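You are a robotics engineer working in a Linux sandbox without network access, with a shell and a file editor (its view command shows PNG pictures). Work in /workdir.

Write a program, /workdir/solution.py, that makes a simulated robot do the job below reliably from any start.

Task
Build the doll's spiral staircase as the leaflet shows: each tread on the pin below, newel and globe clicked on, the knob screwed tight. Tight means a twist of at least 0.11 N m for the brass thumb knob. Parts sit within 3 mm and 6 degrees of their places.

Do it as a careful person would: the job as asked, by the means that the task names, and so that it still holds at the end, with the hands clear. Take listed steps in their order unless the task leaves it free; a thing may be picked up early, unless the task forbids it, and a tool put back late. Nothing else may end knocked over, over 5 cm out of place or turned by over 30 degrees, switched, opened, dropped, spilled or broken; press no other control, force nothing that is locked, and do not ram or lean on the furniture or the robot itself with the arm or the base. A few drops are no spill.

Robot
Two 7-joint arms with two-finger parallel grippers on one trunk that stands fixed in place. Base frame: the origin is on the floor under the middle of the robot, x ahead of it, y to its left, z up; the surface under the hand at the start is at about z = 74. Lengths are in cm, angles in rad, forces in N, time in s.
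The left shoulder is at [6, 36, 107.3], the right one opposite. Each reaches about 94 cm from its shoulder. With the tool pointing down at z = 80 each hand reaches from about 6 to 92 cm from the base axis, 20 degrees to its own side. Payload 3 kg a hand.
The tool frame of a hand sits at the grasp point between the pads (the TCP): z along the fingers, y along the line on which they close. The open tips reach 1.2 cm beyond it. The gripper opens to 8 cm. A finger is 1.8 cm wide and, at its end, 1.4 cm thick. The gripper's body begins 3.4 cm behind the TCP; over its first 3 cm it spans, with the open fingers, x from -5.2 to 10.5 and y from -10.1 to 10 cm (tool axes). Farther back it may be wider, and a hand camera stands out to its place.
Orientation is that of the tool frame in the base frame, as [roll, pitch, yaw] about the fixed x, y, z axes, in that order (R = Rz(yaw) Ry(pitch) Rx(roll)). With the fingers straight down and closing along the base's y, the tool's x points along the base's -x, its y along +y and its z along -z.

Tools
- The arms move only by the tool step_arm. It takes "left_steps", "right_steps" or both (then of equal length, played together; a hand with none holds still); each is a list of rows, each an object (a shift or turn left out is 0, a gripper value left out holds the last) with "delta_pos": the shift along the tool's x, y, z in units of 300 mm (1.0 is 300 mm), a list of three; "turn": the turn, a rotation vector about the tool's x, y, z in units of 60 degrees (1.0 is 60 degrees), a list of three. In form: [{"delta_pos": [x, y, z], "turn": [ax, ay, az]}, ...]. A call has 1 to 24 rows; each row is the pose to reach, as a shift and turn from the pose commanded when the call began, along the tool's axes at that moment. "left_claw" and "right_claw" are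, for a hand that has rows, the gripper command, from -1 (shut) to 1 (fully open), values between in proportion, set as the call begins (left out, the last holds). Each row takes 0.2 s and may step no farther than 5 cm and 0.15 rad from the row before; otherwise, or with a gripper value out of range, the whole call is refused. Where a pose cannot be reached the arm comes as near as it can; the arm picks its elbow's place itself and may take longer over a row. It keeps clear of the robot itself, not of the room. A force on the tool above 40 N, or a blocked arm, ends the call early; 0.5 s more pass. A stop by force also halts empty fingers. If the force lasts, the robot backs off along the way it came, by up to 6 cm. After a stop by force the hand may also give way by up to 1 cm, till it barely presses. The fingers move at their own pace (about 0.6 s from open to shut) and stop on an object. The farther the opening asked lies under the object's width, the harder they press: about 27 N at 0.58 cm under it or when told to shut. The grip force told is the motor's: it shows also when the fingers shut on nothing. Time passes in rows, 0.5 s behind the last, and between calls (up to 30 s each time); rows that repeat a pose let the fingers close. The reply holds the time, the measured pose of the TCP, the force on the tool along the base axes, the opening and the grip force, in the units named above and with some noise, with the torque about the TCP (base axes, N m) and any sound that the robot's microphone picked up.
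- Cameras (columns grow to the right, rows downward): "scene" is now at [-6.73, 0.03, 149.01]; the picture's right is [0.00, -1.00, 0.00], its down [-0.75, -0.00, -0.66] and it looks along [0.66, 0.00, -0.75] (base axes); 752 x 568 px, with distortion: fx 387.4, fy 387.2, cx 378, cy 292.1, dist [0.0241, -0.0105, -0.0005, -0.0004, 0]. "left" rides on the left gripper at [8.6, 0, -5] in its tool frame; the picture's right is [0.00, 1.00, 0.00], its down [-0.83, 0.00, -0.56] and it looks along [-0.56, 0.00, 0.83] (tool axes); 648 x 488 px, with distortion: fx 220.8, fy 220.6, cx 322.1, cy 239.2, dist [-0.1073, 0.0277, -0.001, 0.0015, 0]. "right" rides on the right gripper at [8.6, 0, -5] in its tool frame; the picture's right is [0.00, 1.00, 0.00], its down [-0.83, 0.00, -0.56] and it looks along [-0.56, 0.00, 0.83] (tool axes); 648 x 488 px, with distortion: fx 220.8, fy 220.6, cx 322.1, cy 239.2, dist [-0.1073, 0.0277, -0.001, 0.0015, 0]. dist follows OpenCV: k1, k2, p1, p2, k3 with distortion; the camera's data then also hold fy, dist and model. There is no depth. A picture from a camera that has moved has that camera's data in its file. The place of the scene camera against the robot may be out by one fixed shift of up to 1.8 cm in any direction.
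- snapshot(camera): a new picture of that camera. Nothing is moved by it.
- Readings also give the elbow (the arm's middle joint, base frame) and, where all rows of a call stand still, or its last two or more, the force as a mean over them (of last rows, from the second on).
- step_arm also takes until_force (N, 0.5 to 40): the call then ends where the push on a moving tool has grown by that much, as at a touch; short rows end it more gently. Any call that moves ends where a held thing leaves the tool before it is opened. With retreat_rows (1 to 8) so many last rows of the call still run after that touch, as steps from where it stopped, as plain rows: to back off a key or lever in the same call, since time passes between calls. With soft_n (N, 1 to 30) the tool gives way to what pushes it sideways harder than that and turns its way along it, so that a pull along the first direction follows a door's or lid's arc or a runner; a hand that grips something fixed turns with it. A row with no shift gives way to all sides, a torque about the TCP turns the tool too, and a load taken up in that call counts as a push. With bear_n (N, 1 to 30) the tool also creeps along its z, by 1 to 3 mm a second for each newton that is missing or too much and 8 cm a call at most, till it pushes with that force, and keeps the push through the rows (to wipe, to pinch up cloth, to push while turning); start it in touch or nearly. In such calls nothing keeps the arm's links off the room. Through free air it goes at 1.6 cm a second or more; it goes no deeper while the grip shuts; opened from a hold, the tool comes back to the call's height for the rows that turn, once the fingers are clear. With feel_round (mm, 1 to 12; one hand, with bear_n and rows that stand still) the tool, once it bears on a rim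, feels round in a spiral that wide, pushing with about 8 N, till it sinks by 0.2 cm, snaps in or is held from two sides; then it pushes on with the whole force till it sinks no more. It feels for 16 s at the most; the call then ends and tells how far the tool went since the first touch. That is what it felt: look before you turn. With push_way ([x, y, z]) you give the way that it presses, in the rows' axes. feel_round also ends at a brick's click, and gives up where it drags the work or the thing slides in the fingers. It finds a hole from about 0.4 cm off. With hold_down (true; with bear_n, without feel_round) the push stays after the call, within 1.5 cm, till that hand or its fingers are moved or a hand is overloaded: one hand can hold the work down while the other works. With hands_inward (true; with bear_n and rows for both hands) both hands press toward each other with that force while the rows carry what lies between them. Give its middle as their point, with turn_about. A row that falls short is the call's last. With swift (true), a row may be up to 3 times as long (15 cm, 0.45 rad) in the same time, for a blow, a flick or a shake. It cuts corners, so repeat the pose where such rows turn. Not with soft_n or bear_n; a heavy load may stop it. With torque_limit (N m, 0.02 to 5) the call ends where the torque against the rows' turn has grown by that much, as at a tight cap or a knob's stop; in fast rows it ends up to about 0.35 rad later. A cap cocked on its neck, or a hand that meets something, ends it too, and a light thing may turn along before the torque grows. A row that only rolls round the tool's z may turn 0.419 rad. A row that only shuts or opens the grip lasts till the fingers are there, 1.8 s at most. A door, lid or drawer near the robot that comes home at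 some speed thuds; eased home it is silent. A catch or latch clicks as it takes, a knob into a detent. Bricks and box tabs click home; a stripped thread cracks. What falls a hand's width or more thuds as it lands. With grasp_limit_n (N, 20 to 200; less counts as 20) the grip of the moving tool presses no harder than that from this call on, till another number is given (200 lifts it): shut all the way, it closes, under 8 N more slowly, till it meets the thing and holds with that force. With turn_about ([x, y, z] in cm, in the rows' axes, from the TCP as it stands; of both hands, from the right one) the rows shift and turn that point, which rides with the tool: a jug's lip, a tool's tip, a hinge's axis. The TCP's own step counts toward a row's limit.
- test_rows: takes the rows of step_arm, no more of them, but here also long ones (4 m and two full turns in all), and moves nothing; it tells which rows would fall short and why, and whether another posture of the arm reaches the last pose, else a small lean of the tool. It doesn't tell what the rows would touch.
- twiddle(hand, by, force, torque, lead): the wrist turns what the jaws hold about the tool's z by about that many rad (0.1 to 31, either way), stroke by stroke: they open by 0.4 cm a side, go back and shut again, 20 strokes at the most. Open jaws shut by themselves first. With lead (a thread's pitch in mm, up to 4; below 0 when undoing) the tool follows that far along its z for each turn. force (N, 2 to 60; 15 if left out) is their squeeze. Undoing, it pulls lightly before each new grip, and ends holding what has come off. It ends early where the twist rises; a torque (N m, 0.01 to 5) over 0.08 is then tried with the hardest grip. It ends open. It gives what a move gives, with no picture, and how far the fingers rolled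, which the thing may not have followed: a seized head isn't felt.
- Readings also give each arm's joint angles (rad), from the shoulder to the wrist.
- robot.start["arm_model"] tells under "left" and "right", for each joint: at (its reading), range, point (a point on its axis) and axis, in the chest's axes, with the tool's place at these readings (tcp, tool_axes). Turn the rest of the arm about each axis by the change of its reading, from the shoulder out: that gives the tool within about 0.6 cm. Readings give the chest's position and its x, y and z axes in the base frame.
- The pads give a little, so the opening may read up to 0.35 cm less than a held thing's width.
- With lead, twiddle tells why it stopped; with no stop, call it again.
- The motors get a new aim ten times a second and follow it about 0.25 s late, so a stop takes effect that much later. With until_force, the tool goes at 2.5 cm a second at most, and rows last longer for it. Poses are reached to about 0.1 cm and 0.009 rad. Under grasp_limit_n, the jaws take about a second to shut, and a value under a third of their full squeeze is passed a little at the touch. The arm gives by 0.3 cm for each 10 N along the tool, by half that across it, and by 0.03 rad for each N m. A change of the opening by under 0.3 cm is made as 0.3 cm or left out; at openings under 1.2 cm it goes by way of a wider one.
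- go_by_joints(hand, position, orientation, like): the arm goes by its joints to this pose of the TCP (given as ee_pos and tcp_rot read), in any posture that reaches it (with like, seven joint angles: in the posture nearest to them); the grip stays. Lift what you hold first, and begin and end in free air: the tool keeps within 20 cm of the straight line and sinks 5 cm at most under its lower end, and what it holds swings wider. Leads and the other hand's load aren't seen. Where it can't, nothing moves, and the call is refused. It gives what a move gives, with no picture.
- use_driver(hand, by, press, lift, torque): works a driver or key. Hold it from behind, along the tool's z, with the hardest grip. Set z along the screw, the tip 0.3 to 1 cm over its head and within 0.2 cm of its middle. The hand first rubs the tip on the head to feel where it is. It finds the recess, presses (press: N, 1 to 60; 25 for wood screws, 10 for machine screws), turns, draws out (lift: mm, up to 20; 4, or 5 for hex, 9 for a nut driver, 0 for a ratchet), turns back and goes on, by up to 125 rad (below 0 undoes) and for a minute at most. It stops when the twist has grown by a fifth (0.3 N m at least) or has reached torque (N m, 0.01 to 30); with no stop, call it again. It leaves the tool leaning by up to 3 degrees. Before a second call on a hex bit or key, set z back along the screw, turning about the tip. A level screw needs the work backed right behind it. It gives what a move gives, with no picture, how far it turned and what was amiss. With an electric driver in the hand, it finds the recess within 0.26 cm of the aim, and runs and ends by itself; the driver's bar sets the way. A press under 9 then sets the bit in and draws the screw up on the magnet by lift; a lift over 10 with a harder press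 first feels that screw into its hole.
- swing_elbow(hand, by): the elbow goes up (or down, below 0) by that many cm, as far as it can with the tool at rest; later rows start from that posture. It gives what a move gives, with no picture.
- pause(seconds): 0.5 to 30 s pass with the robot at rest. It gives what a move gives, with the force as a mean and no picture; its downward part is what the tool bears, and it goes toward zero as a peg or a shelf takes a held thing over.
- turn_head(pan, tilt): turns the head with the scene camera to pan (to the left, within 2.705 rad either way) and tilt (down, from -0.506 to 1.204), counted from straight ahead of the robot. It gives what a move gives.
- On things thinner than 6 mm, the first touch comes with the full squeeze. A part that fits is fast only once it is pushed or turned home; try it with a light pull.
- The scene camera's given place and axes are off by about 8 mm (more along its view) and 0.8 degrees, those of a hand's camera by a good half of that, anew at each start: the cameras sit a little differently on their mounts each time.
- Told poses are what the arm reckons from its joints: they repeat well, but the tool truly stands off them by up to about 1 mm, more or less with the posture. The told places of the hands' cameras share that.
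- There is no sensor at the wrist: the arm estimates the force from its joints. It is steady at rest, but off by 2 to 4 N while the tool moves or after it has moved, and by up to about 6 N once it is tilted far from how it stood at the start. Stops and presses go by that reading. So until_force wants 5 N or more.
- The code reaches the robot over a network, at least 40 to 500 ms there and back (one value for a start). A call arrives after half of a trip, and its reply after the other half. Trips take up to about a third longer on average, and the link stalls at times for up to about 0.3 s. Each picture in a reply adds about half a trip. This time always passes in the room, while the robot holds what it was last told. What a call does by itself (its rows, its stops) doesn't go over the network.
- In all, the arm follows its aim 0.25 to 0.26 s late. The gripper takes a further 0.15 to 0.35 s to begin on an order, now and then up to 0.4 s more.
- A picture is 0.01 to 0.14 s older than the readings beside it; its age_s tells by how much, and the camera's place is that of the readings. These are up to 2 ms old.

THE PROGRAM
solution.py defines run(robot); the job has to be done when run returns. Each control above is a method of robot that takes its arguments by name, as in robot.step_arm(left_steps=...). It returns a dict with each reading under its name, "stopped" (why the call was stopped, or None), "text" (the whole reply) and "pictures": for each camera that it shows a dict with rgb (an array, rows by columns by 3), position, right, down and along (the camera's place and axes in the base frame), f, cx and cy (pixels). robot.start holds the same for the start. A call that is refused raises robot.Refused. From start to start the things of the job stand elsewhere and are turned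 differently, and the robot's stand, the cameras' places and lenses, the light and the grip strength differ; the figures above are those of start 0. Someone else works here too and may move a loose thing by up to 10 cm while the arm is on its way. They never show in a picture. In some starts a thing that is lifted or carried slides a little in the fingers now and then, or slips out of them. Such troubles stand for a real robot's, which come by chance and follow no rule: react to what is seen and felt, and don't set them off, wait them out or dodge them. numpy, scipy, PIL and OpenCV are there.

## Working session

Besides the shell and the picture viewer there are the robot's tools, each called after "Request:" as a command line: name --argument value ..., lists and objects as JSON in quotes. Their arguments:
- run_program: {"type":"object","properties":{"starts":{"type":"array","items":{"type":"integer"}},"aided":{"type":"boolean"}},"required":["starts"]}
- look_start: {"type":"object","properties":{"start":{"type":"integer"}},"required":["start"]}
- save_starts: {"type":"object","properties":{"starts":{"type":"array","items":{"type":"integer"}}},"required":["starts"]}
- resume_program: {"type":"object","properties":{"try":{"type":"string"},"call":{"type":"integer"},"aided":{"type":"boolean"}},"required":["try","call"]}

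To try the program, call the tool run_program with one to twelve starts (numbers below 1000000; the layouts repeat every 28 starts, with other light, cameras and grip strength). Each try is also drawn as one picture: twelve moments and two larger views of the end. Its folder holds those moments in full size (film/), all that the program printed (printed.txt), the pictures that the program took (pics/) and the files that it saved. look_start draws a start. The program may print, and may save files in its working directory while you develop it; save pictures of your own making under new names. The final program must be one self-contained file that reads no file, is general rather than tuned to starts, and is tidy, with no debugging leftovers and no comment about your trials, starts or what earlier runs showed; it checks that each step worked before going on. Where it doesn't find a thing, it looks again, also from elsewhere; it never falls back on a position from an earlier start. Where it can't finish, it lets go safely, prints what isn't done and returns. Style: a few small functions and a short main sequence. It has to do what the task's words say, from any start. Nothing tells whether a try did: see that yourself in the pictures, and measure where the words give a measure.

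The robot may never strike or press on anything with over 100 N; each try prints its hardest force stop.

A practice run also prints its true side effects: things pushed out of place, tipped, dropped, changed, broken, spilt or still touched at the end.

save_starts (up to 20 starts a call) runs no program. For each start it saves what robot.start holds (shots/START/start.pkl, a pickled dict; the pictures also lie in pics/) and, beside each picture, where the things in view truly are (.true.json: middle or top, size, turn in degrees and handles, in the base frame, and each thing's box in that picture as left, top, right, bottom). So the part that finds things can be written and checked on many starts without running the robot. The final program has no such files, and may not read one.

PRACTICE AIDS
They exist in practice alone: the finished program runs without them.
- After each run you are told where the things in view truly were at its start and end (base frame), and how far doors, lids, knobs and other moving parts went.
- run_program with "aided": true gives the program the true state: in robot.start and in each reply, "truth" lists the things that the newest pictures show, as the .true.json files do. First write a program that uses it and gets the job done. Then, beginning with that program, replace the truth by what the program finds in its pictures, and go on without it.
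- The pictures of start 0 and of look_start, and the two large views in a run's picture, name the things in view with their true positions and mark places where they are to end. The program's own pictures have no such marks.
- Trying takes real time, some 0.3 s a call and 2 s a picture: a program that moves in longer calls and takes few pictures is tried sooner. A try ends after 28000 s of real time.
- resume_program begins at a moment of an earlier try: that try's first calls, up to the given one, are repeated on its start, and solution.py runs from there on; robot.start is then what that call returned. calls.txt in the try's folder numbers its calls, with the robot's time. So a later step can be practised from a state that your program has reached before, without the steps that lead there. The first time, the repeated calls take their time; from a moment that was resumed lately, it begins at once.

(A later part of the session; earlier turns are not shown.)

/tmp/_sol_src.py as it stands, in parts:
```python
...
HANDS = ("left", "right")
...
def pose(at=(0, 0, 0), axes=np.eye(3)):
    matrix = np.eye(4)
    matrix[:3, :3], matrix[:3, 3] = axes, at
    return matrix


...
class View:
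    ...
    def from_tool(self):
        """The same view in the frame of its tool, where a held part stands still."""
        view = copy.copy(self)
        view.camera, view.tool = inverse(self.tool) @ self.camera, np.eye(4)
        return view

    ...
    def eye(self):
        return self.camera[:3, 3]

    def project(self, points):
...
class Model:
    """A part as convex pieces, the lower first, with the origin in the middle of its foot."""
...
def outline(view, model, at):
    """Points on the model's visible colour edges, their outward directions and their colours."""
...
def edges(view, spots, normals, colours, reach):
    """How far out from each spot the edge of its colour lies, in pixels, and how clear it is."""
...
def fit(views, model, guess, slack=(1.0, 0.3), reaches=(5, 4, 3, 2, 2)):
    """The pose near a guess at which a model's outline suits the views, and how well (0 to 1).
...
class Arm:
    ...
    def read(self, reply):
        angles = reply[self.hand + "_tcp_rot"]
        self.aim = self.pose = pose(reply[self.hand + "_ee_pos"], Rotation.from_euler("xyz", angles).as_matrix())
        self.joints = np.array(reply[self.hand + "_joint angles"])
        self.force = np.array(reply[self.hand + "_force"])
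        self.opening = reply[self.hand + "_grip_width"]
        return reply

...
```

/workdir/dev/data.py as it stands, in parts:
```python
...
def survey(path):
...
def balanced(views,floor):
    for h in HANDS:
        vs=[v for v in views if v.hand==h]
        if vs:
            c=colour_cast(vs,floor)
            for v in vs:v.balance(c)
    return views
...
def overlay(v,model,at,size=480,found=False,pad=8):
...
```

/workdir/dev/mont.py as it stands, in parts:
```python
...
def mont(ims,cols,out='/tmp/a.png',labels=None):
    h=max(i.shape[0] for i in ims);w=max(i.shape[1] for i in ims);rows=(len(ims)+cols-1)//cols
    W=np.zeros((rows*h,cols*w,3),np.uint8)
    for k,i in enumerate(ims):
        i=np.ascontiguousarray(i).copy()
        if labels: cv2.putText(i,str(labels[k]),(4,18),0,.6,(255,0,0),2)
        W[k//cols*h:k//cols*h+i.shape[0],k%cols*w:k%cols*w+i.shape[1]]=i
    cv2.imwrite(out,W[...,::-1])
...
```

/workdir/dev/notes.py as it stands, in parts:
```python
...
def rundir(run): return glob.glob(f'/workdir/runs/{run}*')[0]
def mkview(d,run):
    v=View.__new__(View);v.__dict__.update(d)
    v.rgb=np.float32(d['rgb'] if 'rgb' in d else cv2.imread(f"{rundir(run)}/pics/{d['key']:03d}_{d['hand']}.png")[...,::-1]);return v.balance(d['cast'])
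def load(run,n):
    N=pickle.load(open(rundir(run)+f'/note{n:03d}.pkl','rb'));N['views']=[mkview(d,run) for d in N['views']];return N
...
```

```bash
cd /workdir && grep -v -E '^(left|right|chest|head|time_s)' runs/014_start0/printed.txt; python dev/notes.py 014 -s -l 1:22
```

```text
PLAN topiary left 15 1.0745774533921737 -127.00000051139094 14.987444690529633
[1] c45 refit topiary at [ 59.34 -24.09  74.91] [  0.  -0. -22.] d [-0.071 -0.063  0.007] [-0.  0. -0.] q 0.47 
[2] c47 refit topiary at [ 59.31 -24.11  74.98] [ -0.   0. -22.] d [-0.031 -0.025  0.068] [-0.  0. -0.] q 0.46 
grip 2.24
[3] c55 measure_hold topiary at [-0.7   0.25  3.41] [ -2.5 163.8  -0.4] d [ 0.051  0.209 -0.078] [ 0.6 -1.1 -0.4] q 0.36 
[4] c55 run ring at [72.56  9.62 76.3 ] [-0.  0. -0.] d [-0.004 -0.11   0.011] [-0.  0.  0.] q 0.71 
hover [-0.042  0.013  0.867] [ 2.8  1.1 -1.5]
   STOP 57 step_arm stopped in row 8 (left hand): the force on the tool changed by as much as was asked; the c
touch [0.018 0.053 0.187] [ 3.7  1.2 -0.3]
[5] c58 measure_hold topiary at [-0.62  0.22  3.42] [ -6.7 164.5  -0.9] d [ 0.082 -0.03   0.01 ] [ 0.5  0.8 -0.3] q 0.39 
seen [0.089 0.103 0.2  ]
[6] c61 run topiary at [72.69  9.71 76.45] [ 0.5 -1.9 -0.6] d [ 0.126 -0.022  0.158] [ 0.5 -1.9 -0.6] q 0.51 
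STATE call 61 time 117.7
PLAN newel left 0 2.7163757292422255 4.1835613333904786e-07 14.987444690529633
[7] c65 refit newel at [48.99  1.19 74.97] [  0.  -0. -90.] d [ 0.068 -0.182  0.028] [-0.  0.  0.] q 0.60 
[8] c67 refit newel at [49.02  1.19 74.94] [  0.   0. -90.] d [ 0.031  0.006 -0.023] [0. 0. 0.] q 0.59 
grip 1.13
[9] c72 measure_hold newel at [-0.04  0.2   4.1 ] [-44.  173.1  -2. ] d [-0.     0.191 -0.008] [ 0.1 -1.3 -2. ] q 0.51 
[10] c72 run pin at [57.88  4.4  76.3 ] [ 0. -0. -0.] d [ 0.042 -0.135  0.002] [ 0. -0.  0.] q 0.68 
hover [0.015 0.004 1.44 ] [ 2.4  0.6 -1.1]
   STOP 74 step_arm stopped in row 12 (left hand): the force on the tool changed by as much as was asked; the 
touch [0.054 0.008 0.19 ] [1.4 1.1 3.5]
[11] c75 measure_hold newel at [-0.05  0.2   4.09] [-55.  169.6  -2.6] d [-0.015 -0.003 -0.005] [ 0.2 -0.3 -0.6] q 0.41 
seen [0.038 0.008 0.195]
bear 15 [0.064 0.001 0.165] [ 0.4  3.4 13.2]
[12] c77 measure_hold newel at [-0.06  0.2   4.09] [-51.  170.4  -2.5] d [-0.006 -0.     0.001] [ 0.1 -0.4  0.1] q 0.42 
seen [0.058 0.    0.164]
   SOUND 78 ['heard: snap']
bear 28 [0.224 0.007 0.015] [-2.8  6.5 26.6]
heard: snap
[13] c79 measure_hold newel at [-0.27  0.12  4.03] [-49.9 169.   -3.4] d [-0.207 -0.08  -0.063] [ 0.5 -1.6 -0.8] q 0.40 
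seen [0.002 0.039 0.071]
[14] c82 run newel at [58.06  4.44 76.33] [ 0.2 -1.3  0.1] d [ 0.215 -0.1    0.04 ] [ 0.2 -1.3  0.1] q 0.52 
STATE call 82 time 151.3
PLAN globe left 15 1.356368117343916 44.9999999597406 44.98744469052964
[15] c85 refit globe at [44.33 27.69 74.89] [0. 0. 0.] d [ 0.169 -0.075 -0.015] [-0.  0.  0.] q 0.44 
[16] c87 refit globe at [44.31 27.67 74.87] [ 0.  0. -0.] d [-0.014 -0.017 -0.02 ] [ 0. -0. -0.] q 0.43 
grip 1.57
[17] c95 measure_hold globe at [-0.13  0.28  1.49] [  1.2 164.2   0.3] d [ 0.17   0.293 -0.228] [ 0.1 -0.7  0.2] q 0.30 
[18] c95 run newel at [57.91  4.46 76.31] [ 0.  0. -0.] d [ 0.073 -0.073  0.011] [0. 0. 0.] q 0.49 
hover [0.045 0.028 1.198] [ 1.5 -0.9 -1.2]
   STOP 97 step_arm stopped in row 12 (left hand): the force on the tool changed by as much as was asked; the 
touch [ 0.065 -0.032  0.278] [ 2.8 -0.4  0. ]
[19] c98 measure_hold globe at [0.03 0.24 1.48] [  6.4 164.2   0.1] d [ 0.163 -0.039 -0.007] [-0.4  0.2 -0.3] q 0.29 
seen [0.146 0.104 0.33 ]
   SOUND 99 ['heard: snap']
bear 15 [0.217 0.051 0.153] [ 1.5  2.4 15.9]
heard: snap
[20] c100 measure_hold globe at [0.09 0.24 1.39] [  4.3 163.8   0. ] d [ 0.059  0.004 -0.093] [ 0.2 -0.5  0. ] q 0.40 
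seen [0.241 0.071 0.259]
bear 28 [0.245 0.023 0.081] [ 0.5  5.  29. ]
[21] c102 measure_hold globe at [0.1  0.26 1.28] [ 10.3 163.7   0.6] d [ 0.012  0.017 -0.111] [-0.7  0.2  0.3] q 0.41 
seen [ 0.243 -0.003  0.191]
[22] c105 run globe at [57.97  4.49 82.7 ] [ 0.4 -0.3  0.1] d [ 0.132 -0.042  0.11 ] [ 0.4 -0.3  0.1] q 0.32 
STATE call 105 time 190.2[ WARN:0@0.984] global loadsave.cpp:275 findDecoder imread_('/workdir/runs/014_start0/pics/045_left.png'): can't open/read file: check file path/integrity
Traceback (most recent call last):
  File "/workdir/dev/notes.py", line 14, in <module>
    N=load(a[0],n)
  File "/workdir/dev/notes.py", line 9, in load
    N=pickle.load(open(rundir(run)+f'/note{n:03d}.pkl','rb'));N['views']=[mkview(d,run) for d in N['views']];return N
                                                                          ~~~~~~^^^^^^^
  File "/workdir/dev/notes.py", line 7, in mkview
    v.rgb=np.float32(d['rgb'] if 'rgb' in d else cv2.imread(f"{rundir(run)}/pics/{d['key']:03d}_{d['hand']}.png")[...,::-1]);return v.balance(d['cast'])
                                                 ~~~~~~~~~~~~~~~~~~~~~~~~~~~~~~~~~~~~~~~~~~~~~~~~~~~~~~~~~~~~~~~~^^^^^^^^^^
TypeError: 'NoneType' object is not subscriptable
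```

View /tmp/a.png

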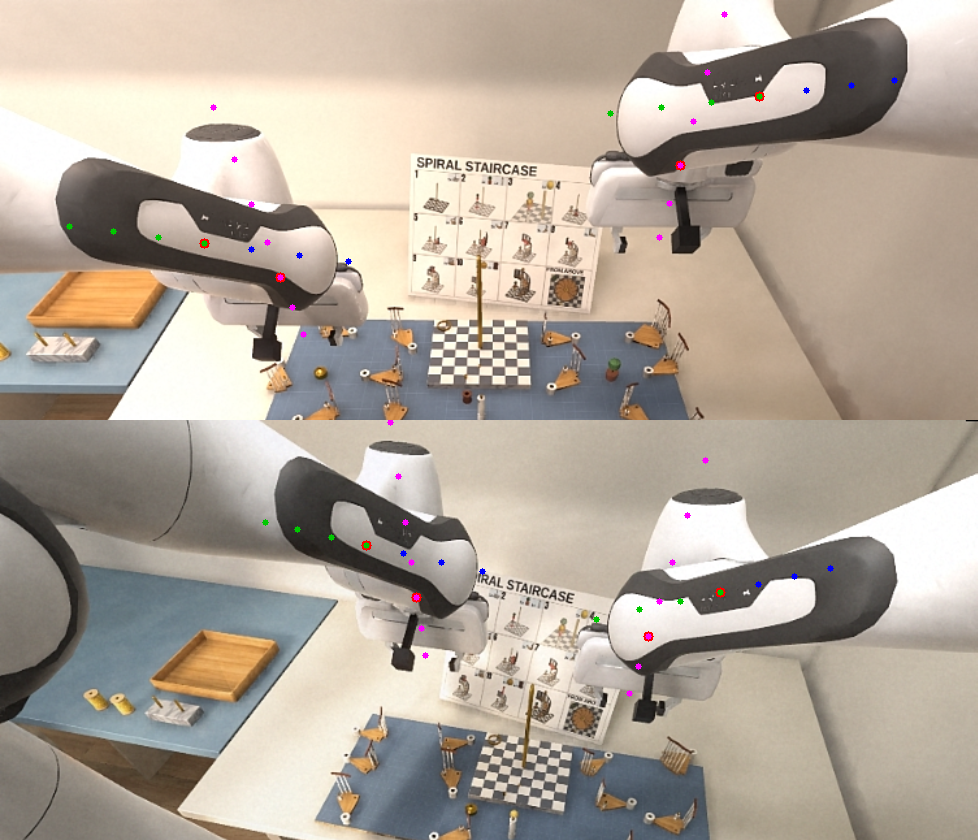

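```bash
cd /workdir && python - <<'E'
s=open('dev/notes.py').read()
s=s.replace("def mkview(d,run):","""import functools
@functools.cache
def picmap(run):
    P=sorted((f for f in glob.glob(rundir(run)+'/pics/*.png') if '/000_' not in f),key=lambda f:int(f.split('/')[-1].split('_')[0]))
    C=[int(l.split()[0]) for l in open(rundir(run)+'/calls.txt') if 'snapshot' in l]
    return dict(zip(C[::-1],P[::-1]))
def mkview(d,run):""").replace('''f"{rundir(run)}/pics/{d['key']:03d}_{d['hand']}.png"''',"picmap(run)[d['key']]")
open('dev/notes.py','w').write(s)
E
python dev/notes.py 014 -s -l -w 1:22
```

```text
(no output)
```

View /tmp/a.png

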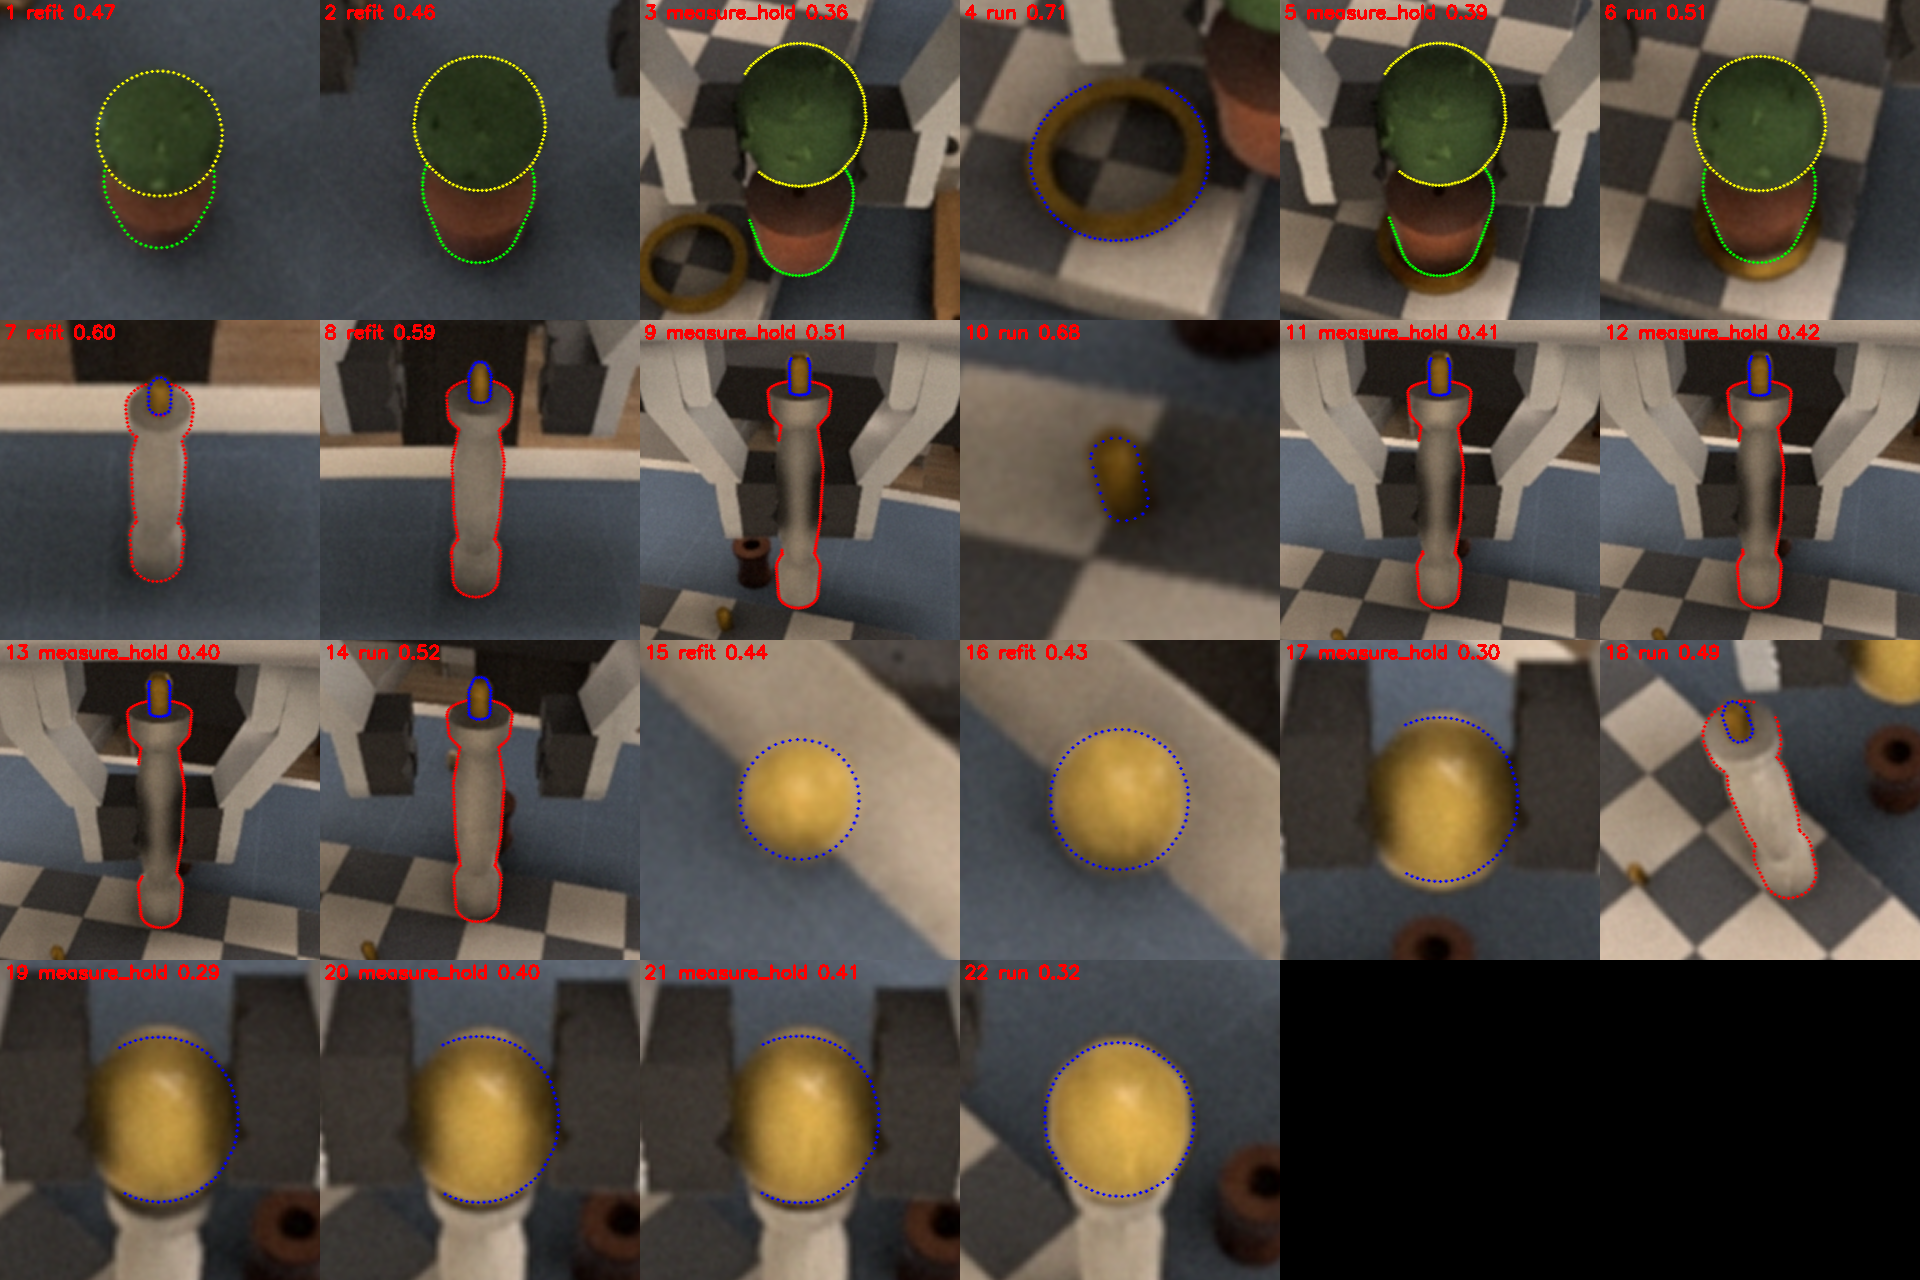

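```bash
cd /workdir && cat > /tmp/f1.py <<'E'
import sys;sys.path.insert(0,'/workdir/dev')
from notes import *
ims=[]
for s in (3,10,17):
    views,floor,T,_=survey(f'/workdir/runs/008_start{s}');balanced(views,floor)
    for v in (views[2],views[-2]):
        ims.append(cv2.resize(np.uint8(v.rgb)[::-1,::-1][70:290,130:520],None,fx=2.4,fy=2.4,interpolation=cv2.INTER_CUBIC))
for n in (7,16):
    v=load('014',n)['views'][-1];ims.append(cv2.resize(np.uint8(v.rgb)[::-1,::-1][70:290,130:520],None,fx=2.4,fy=2.4,interpolation=cv2.INTER_CUBIC))
mont(ims[:4]+ims[-2:],2)
E
python /tmp/f1.py
```

```text
(no output)
```

View /tmp/a.png

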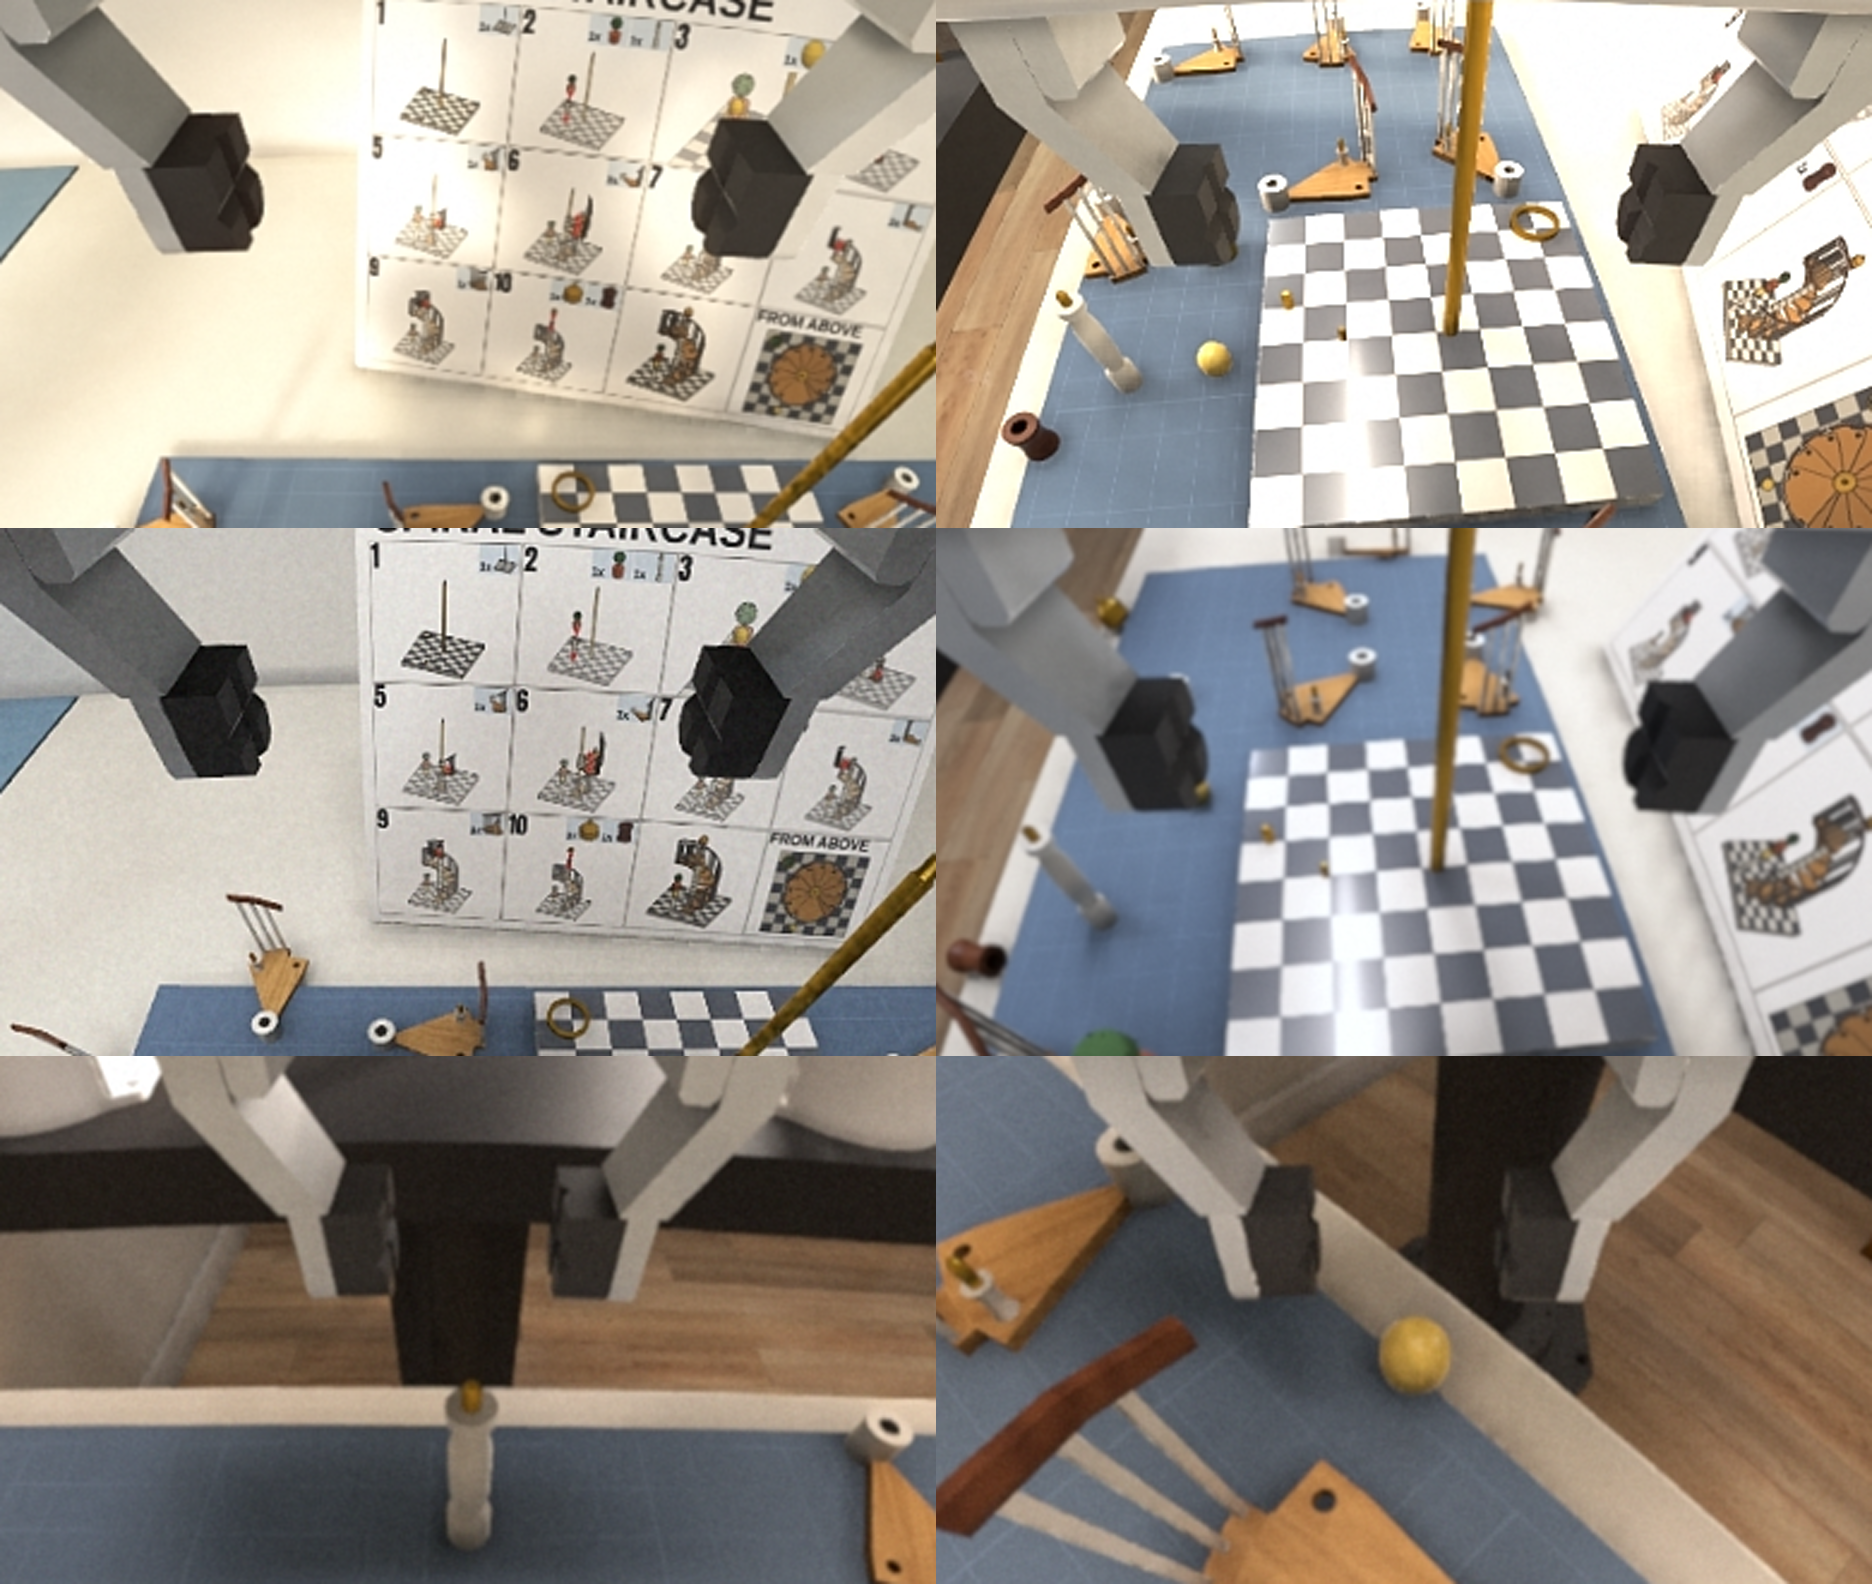

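```bash
cd /workdir && cat > /tmp/f2.py <<'E'
import sys;sys.path.insert(0,'/workdir/dev')
from notes import *
def pads(p):
    x,y0,y1,z0,z1=p
    return Model('pads',[(np.array(list(itertools.product((-x,x),(s*y0,s*y1),(z0,z1)))),'shade') for s in (-1,1)])
def tv(v):
    v=v.from_tool();v.opening=40;return v
D=[]
for s in (3,5,10,14,17,21):
    views,floor,T,_=survey(f'/workdir/runs/008_start{s}');balanced(views,floor)
    for h in HANDS: D.append((s,h,[tv(v) for v in views if v.hand==h]))
p=np.array(eval(sys.argv[1]));m=pads(p);ims=[];O=[]
for s,h,vs in D:
    at,q=fit(vs,m,np.eye(4),(.5,1e-4),(8,6,4,3,2,2));print(s,h,at[:3,3],round(q,2));O.append(at[:3,3])
    if len(ims)<4: ims.append(overlay(vs[2],m,at,1200,found=True)[400:800])
print(np.mean(O,0),np.std(O,0))
mont(ims,1)
E
python /tmp/f2.py "[.875,4.0,4.78,-.7,1.15]"
```

```text
3 left [ 0.187  0.12  -0.098] 0.43
3 right [0.234 0.031 0.032] 0.47
5 left [ 0.127  0.052 -0.137] 0.44
5 right [0.16  0.055 0.026] 0.46
10 left [ 0.293  0.061 -0.079] 0.4
10 right [ 0.17   0.037 -0.038] 0.42
14 left [ 0.232  0.01  -0.116] 0.38
14 right [ 0.167  0.078 -0.113] 0.52
17 left [0.22  0.104 0.05 ] 0.46
17 right [0.199 0.009 0.03 ] 0.47
21 left [ 0.282 -0.052 -0.082] 0.42
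21 right [ 0.106  0.016 -0.05 ] 0.46
[ 0.198  0.043 -0.048] [0.055 0.044 0.064]
```

View /tmp/a.png

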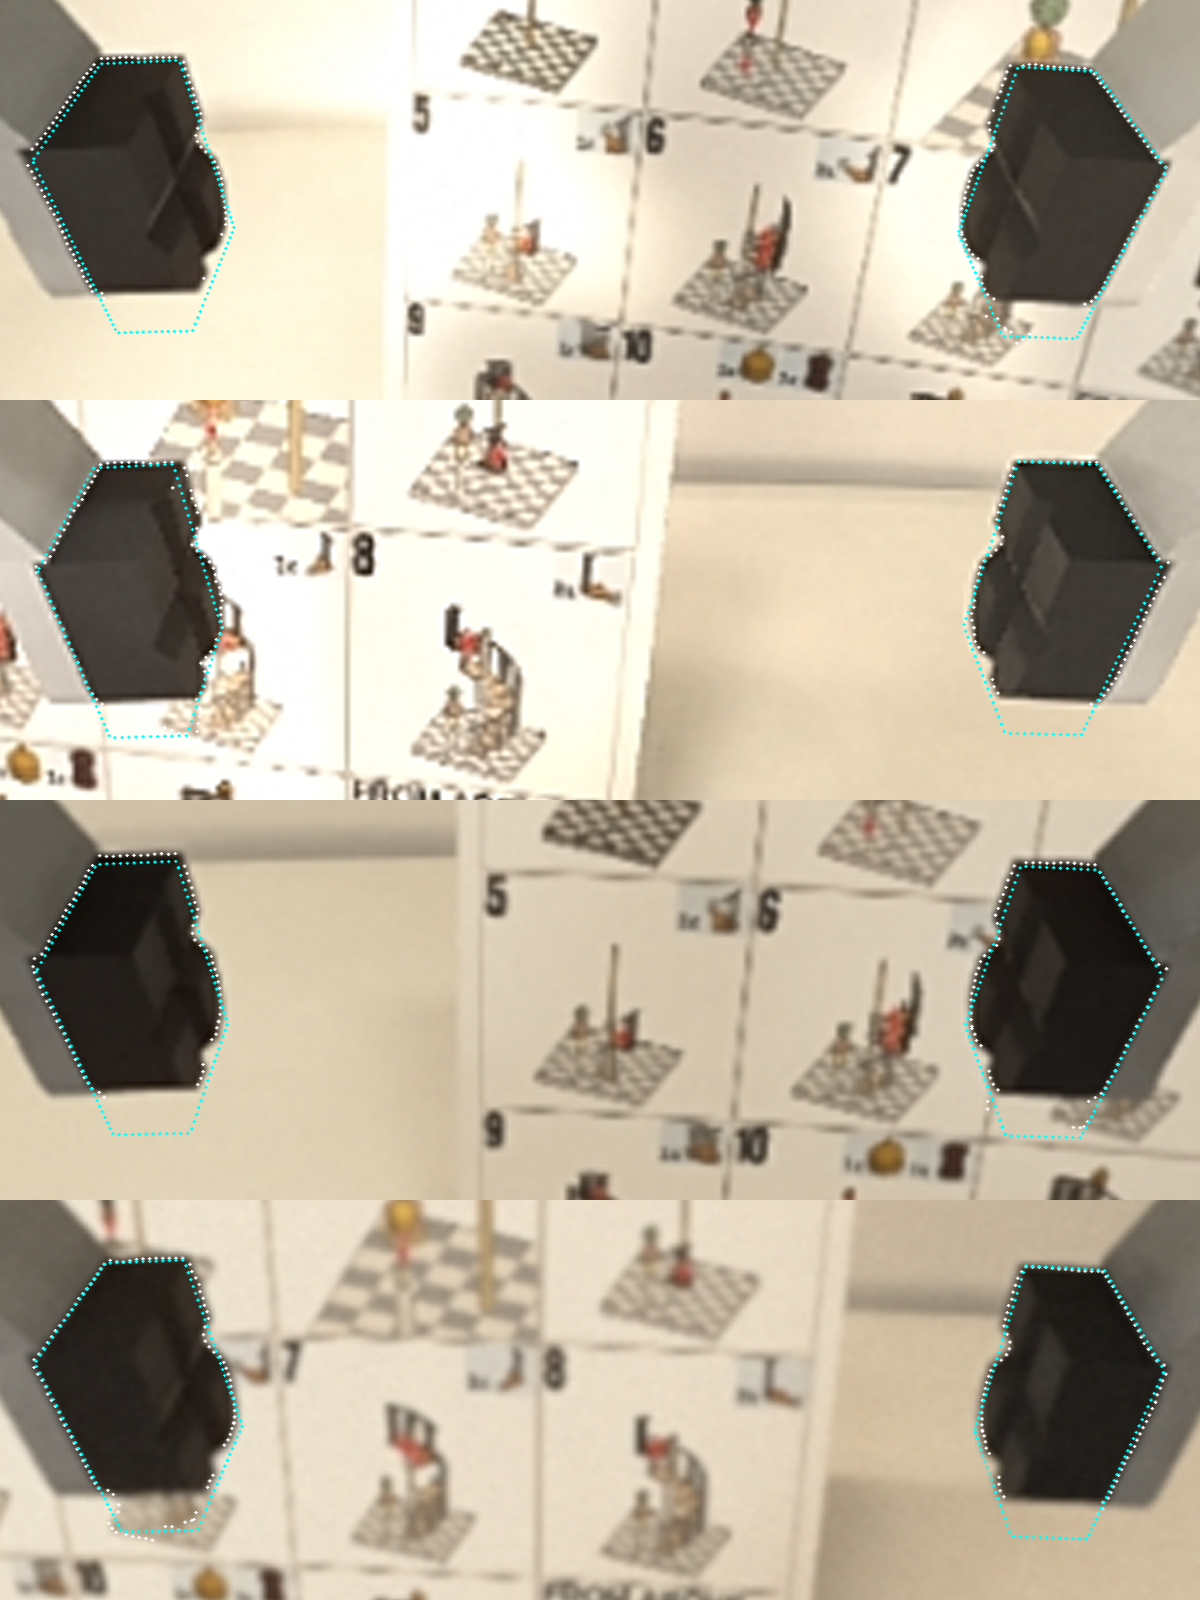

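```bash
cd /workdir && python /tmp/f2.py "[.875,4.0,4.8,-.9,.87]" | tail -1;  python /tmp/f2.py "[.875,4.03,4.84,-.88,.9]"| tail -1; python /tmp/f2.py "[.875,4.03,4.84,-.85,.87]"
```

```text
[0.17  0.042 0.168] [0.056 0.046 0.063]
[0.104 0.041 0.183] [0.055 0.046 0.064]
3 left [0.089 0.117 0.102] 0.49
3 right [0.124 0.031 0.245] 0.49
5 left [0.022 0.045 0.078] 0.5
5 right [0.06  0.057 0.227] 0.55
10 left [0.172 0.059 0.127] 0.43
10 right [0.068 0.027 0.167] 0.46
14 left [0.144 0.013 0.077] 0.42
14 right [0.068 0.069 0.103] 0.58
17 left [0.11  0.11  0.264] 0.53
17 right [0.107 0.008 0.243] 0.51
21 left [ 0.181 -0.053  0.121] 0.47
21 right [0.008 0.017 0.153] 0.53
[0.096 0.042 0.159] [0.052 0.044 0.066]
```

View /tmp/a.png

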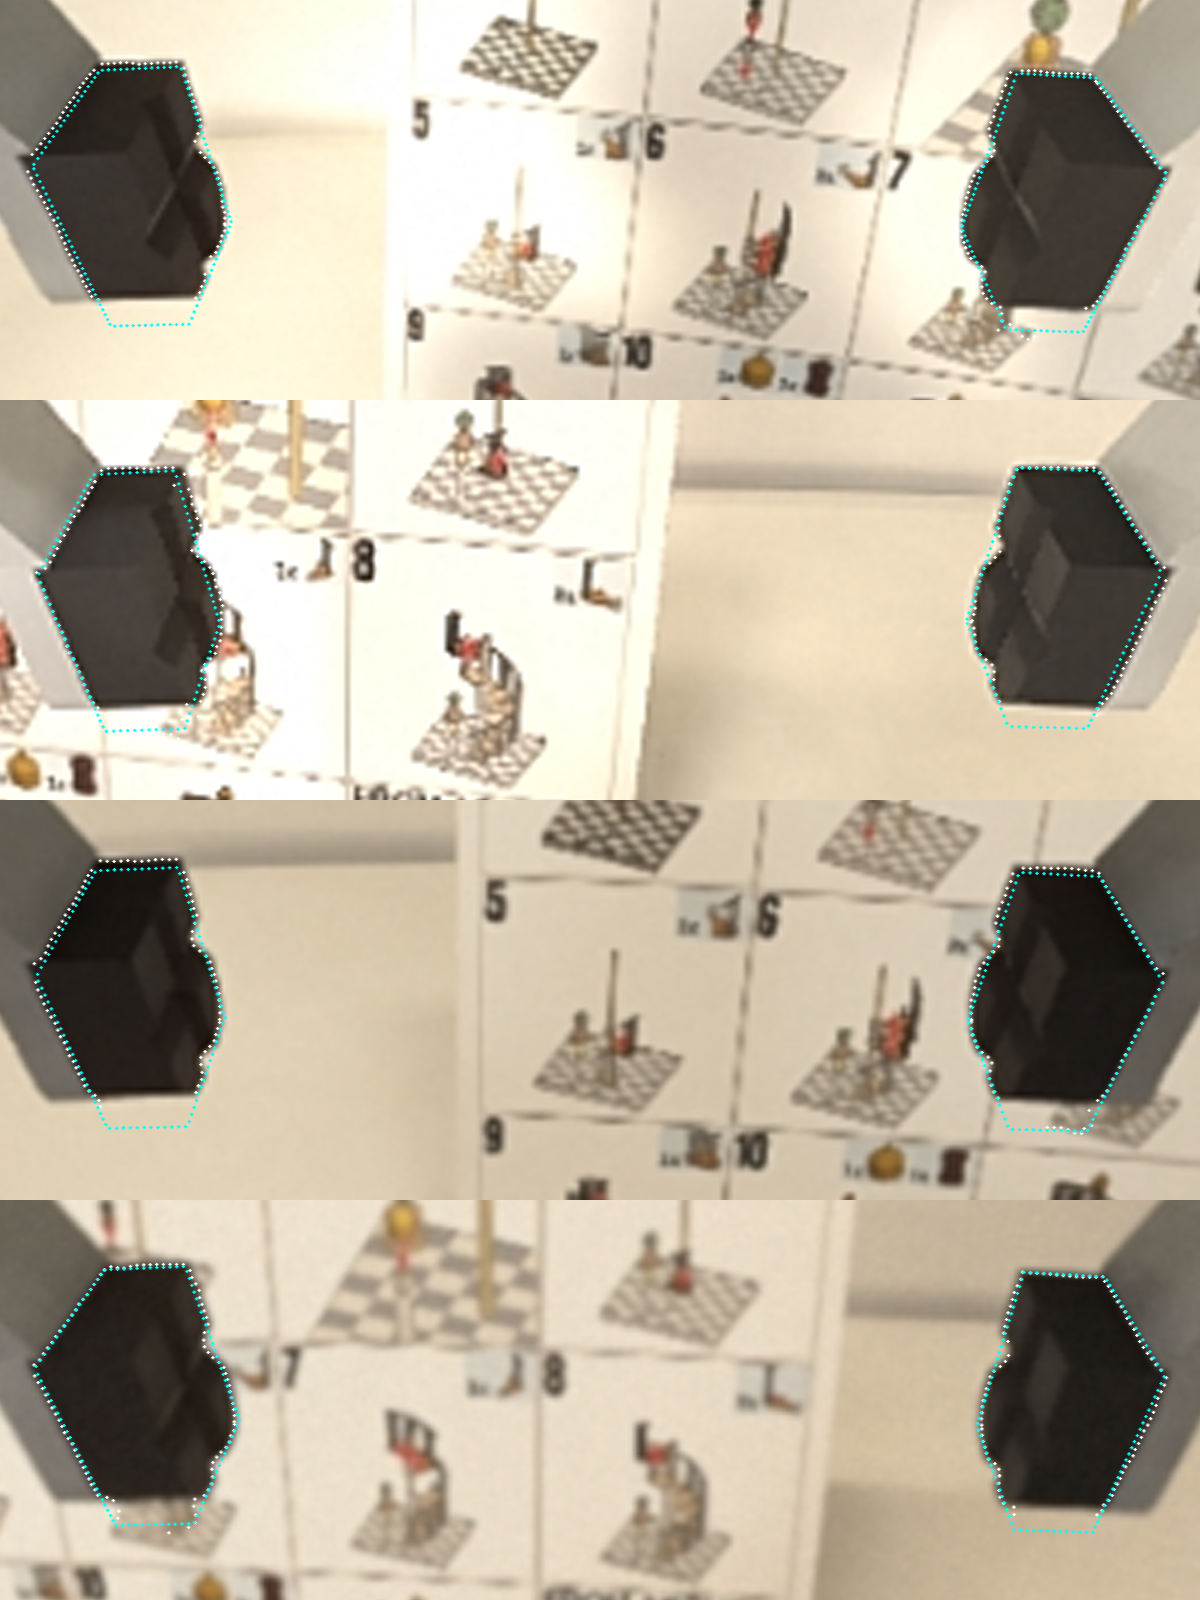

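```bash
cd /workdir && cat >> /tmp/f2.py <<'E'
for it in range(4):
    m=pads(p);A=[];b=[];W=[]
    ats=[fit(vs[::2],m,np.eye(4),(.5,1e-4),(6,4,3,2,2)) for s,h,vs in D]
    O=np.array([a[0][:3,3] for a in ats]);print(p,O.mean(0),O.std(0),np.mean([a[1] for a in ats]))
    for (s,h,vs),o in zip(D,O-O.mean(0)):
        for v in vs[::2]:
            P,N,C=outline(v,m,pose(o));sp=v.project(P+o);g,w=edges(v,sp,N,C,4 if it<2 else 2.5)
            J=[]
            for k in range(5):
                q=p.copy();q[k]+=.01;Q=P.copy()
                Q[:,0]*=q[0]/p[0];Q[:,1]=np.sign(P[:,1])*np.interp(np.abs(P[:,1]),p[1:3],q[1:3]);Q[:,2]=np.interp(P[:,2],p[3:5],q[3:5])
                J.append(((v.project(Q+o)-sp)*N).sum(1)*100)
            A.append(np.transpose(J));b.append(g);W.append(w)
    A,b,W=map(np.concatenate,(A,b,W));d=least_squares(lambda d:W*(A@d-b),np.zeros(5),loss='soft_l1',f_scale=.4).x;p=p+d
print(p)
E
python /tmp/f2.py "[.86,4.0,4.8,-.55,.75]" | tail -6
```

```text
[ 0.198  0.043 -0.171] [0.057 0.046 0.067]
[ 0.86  4.    4.8  -0.55  0.75] [ 0.211  0.043 -0.166] [0.057 0.048 0.064] 0.46632989406710545
[ 0.867  4.014  4.893 -0.628  0.844] [ 0.04   0.039 -0.028] [0.052 0.048 0.063] 0.5497505431580074
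[ 0.85   4.006  4.913 -0.639  0.861] [ 0.029  0.036 -0.01 ] [0.059 0.049 0.061] 0.5385692030972529
[ 0.855  4.009  4.917 -0.636  0.862] [ 0.02   0.037 -0.007] [0.058 0.049 0.061] 0.5398736771442595
[ 0.856  4.009  4.917 -0.636  0.861]
```

```bash
cd /workdir && python /tmp/f2.py "[.86,4.01,4.92,-.64,.72]" | tail -7
```

```text
21 right [-0.07   0.023  0.025] 0.51
[0.027 0.041 0.042] [0.06  0.047 0.076]
[ 0.86  4.01  4.92 -0.64  0.72] [0.037 0.038 0.045] [0.056 0.047 0.077] 0.5105100113324178
[ 0.869  4.022  4.912 -0.631  0.828] [ 0.014  0.039 -0.006] [0.052 0.048 0.063] 0.5530707986084659
[ 0.853  4.009  4.914 -0.638  0.855] [ 0.025  0.037 -0.009] [0.058 0.049 0.061] 0.5398848944933078
[ 0.857  4.01   4.914 -0.637  0.855] [ 0.022  0.037 -0.007] [0.057 0.049 0.062] 0.5410684247668919
[ 0.859  4.01   4.914 -0.636  0.855]
```

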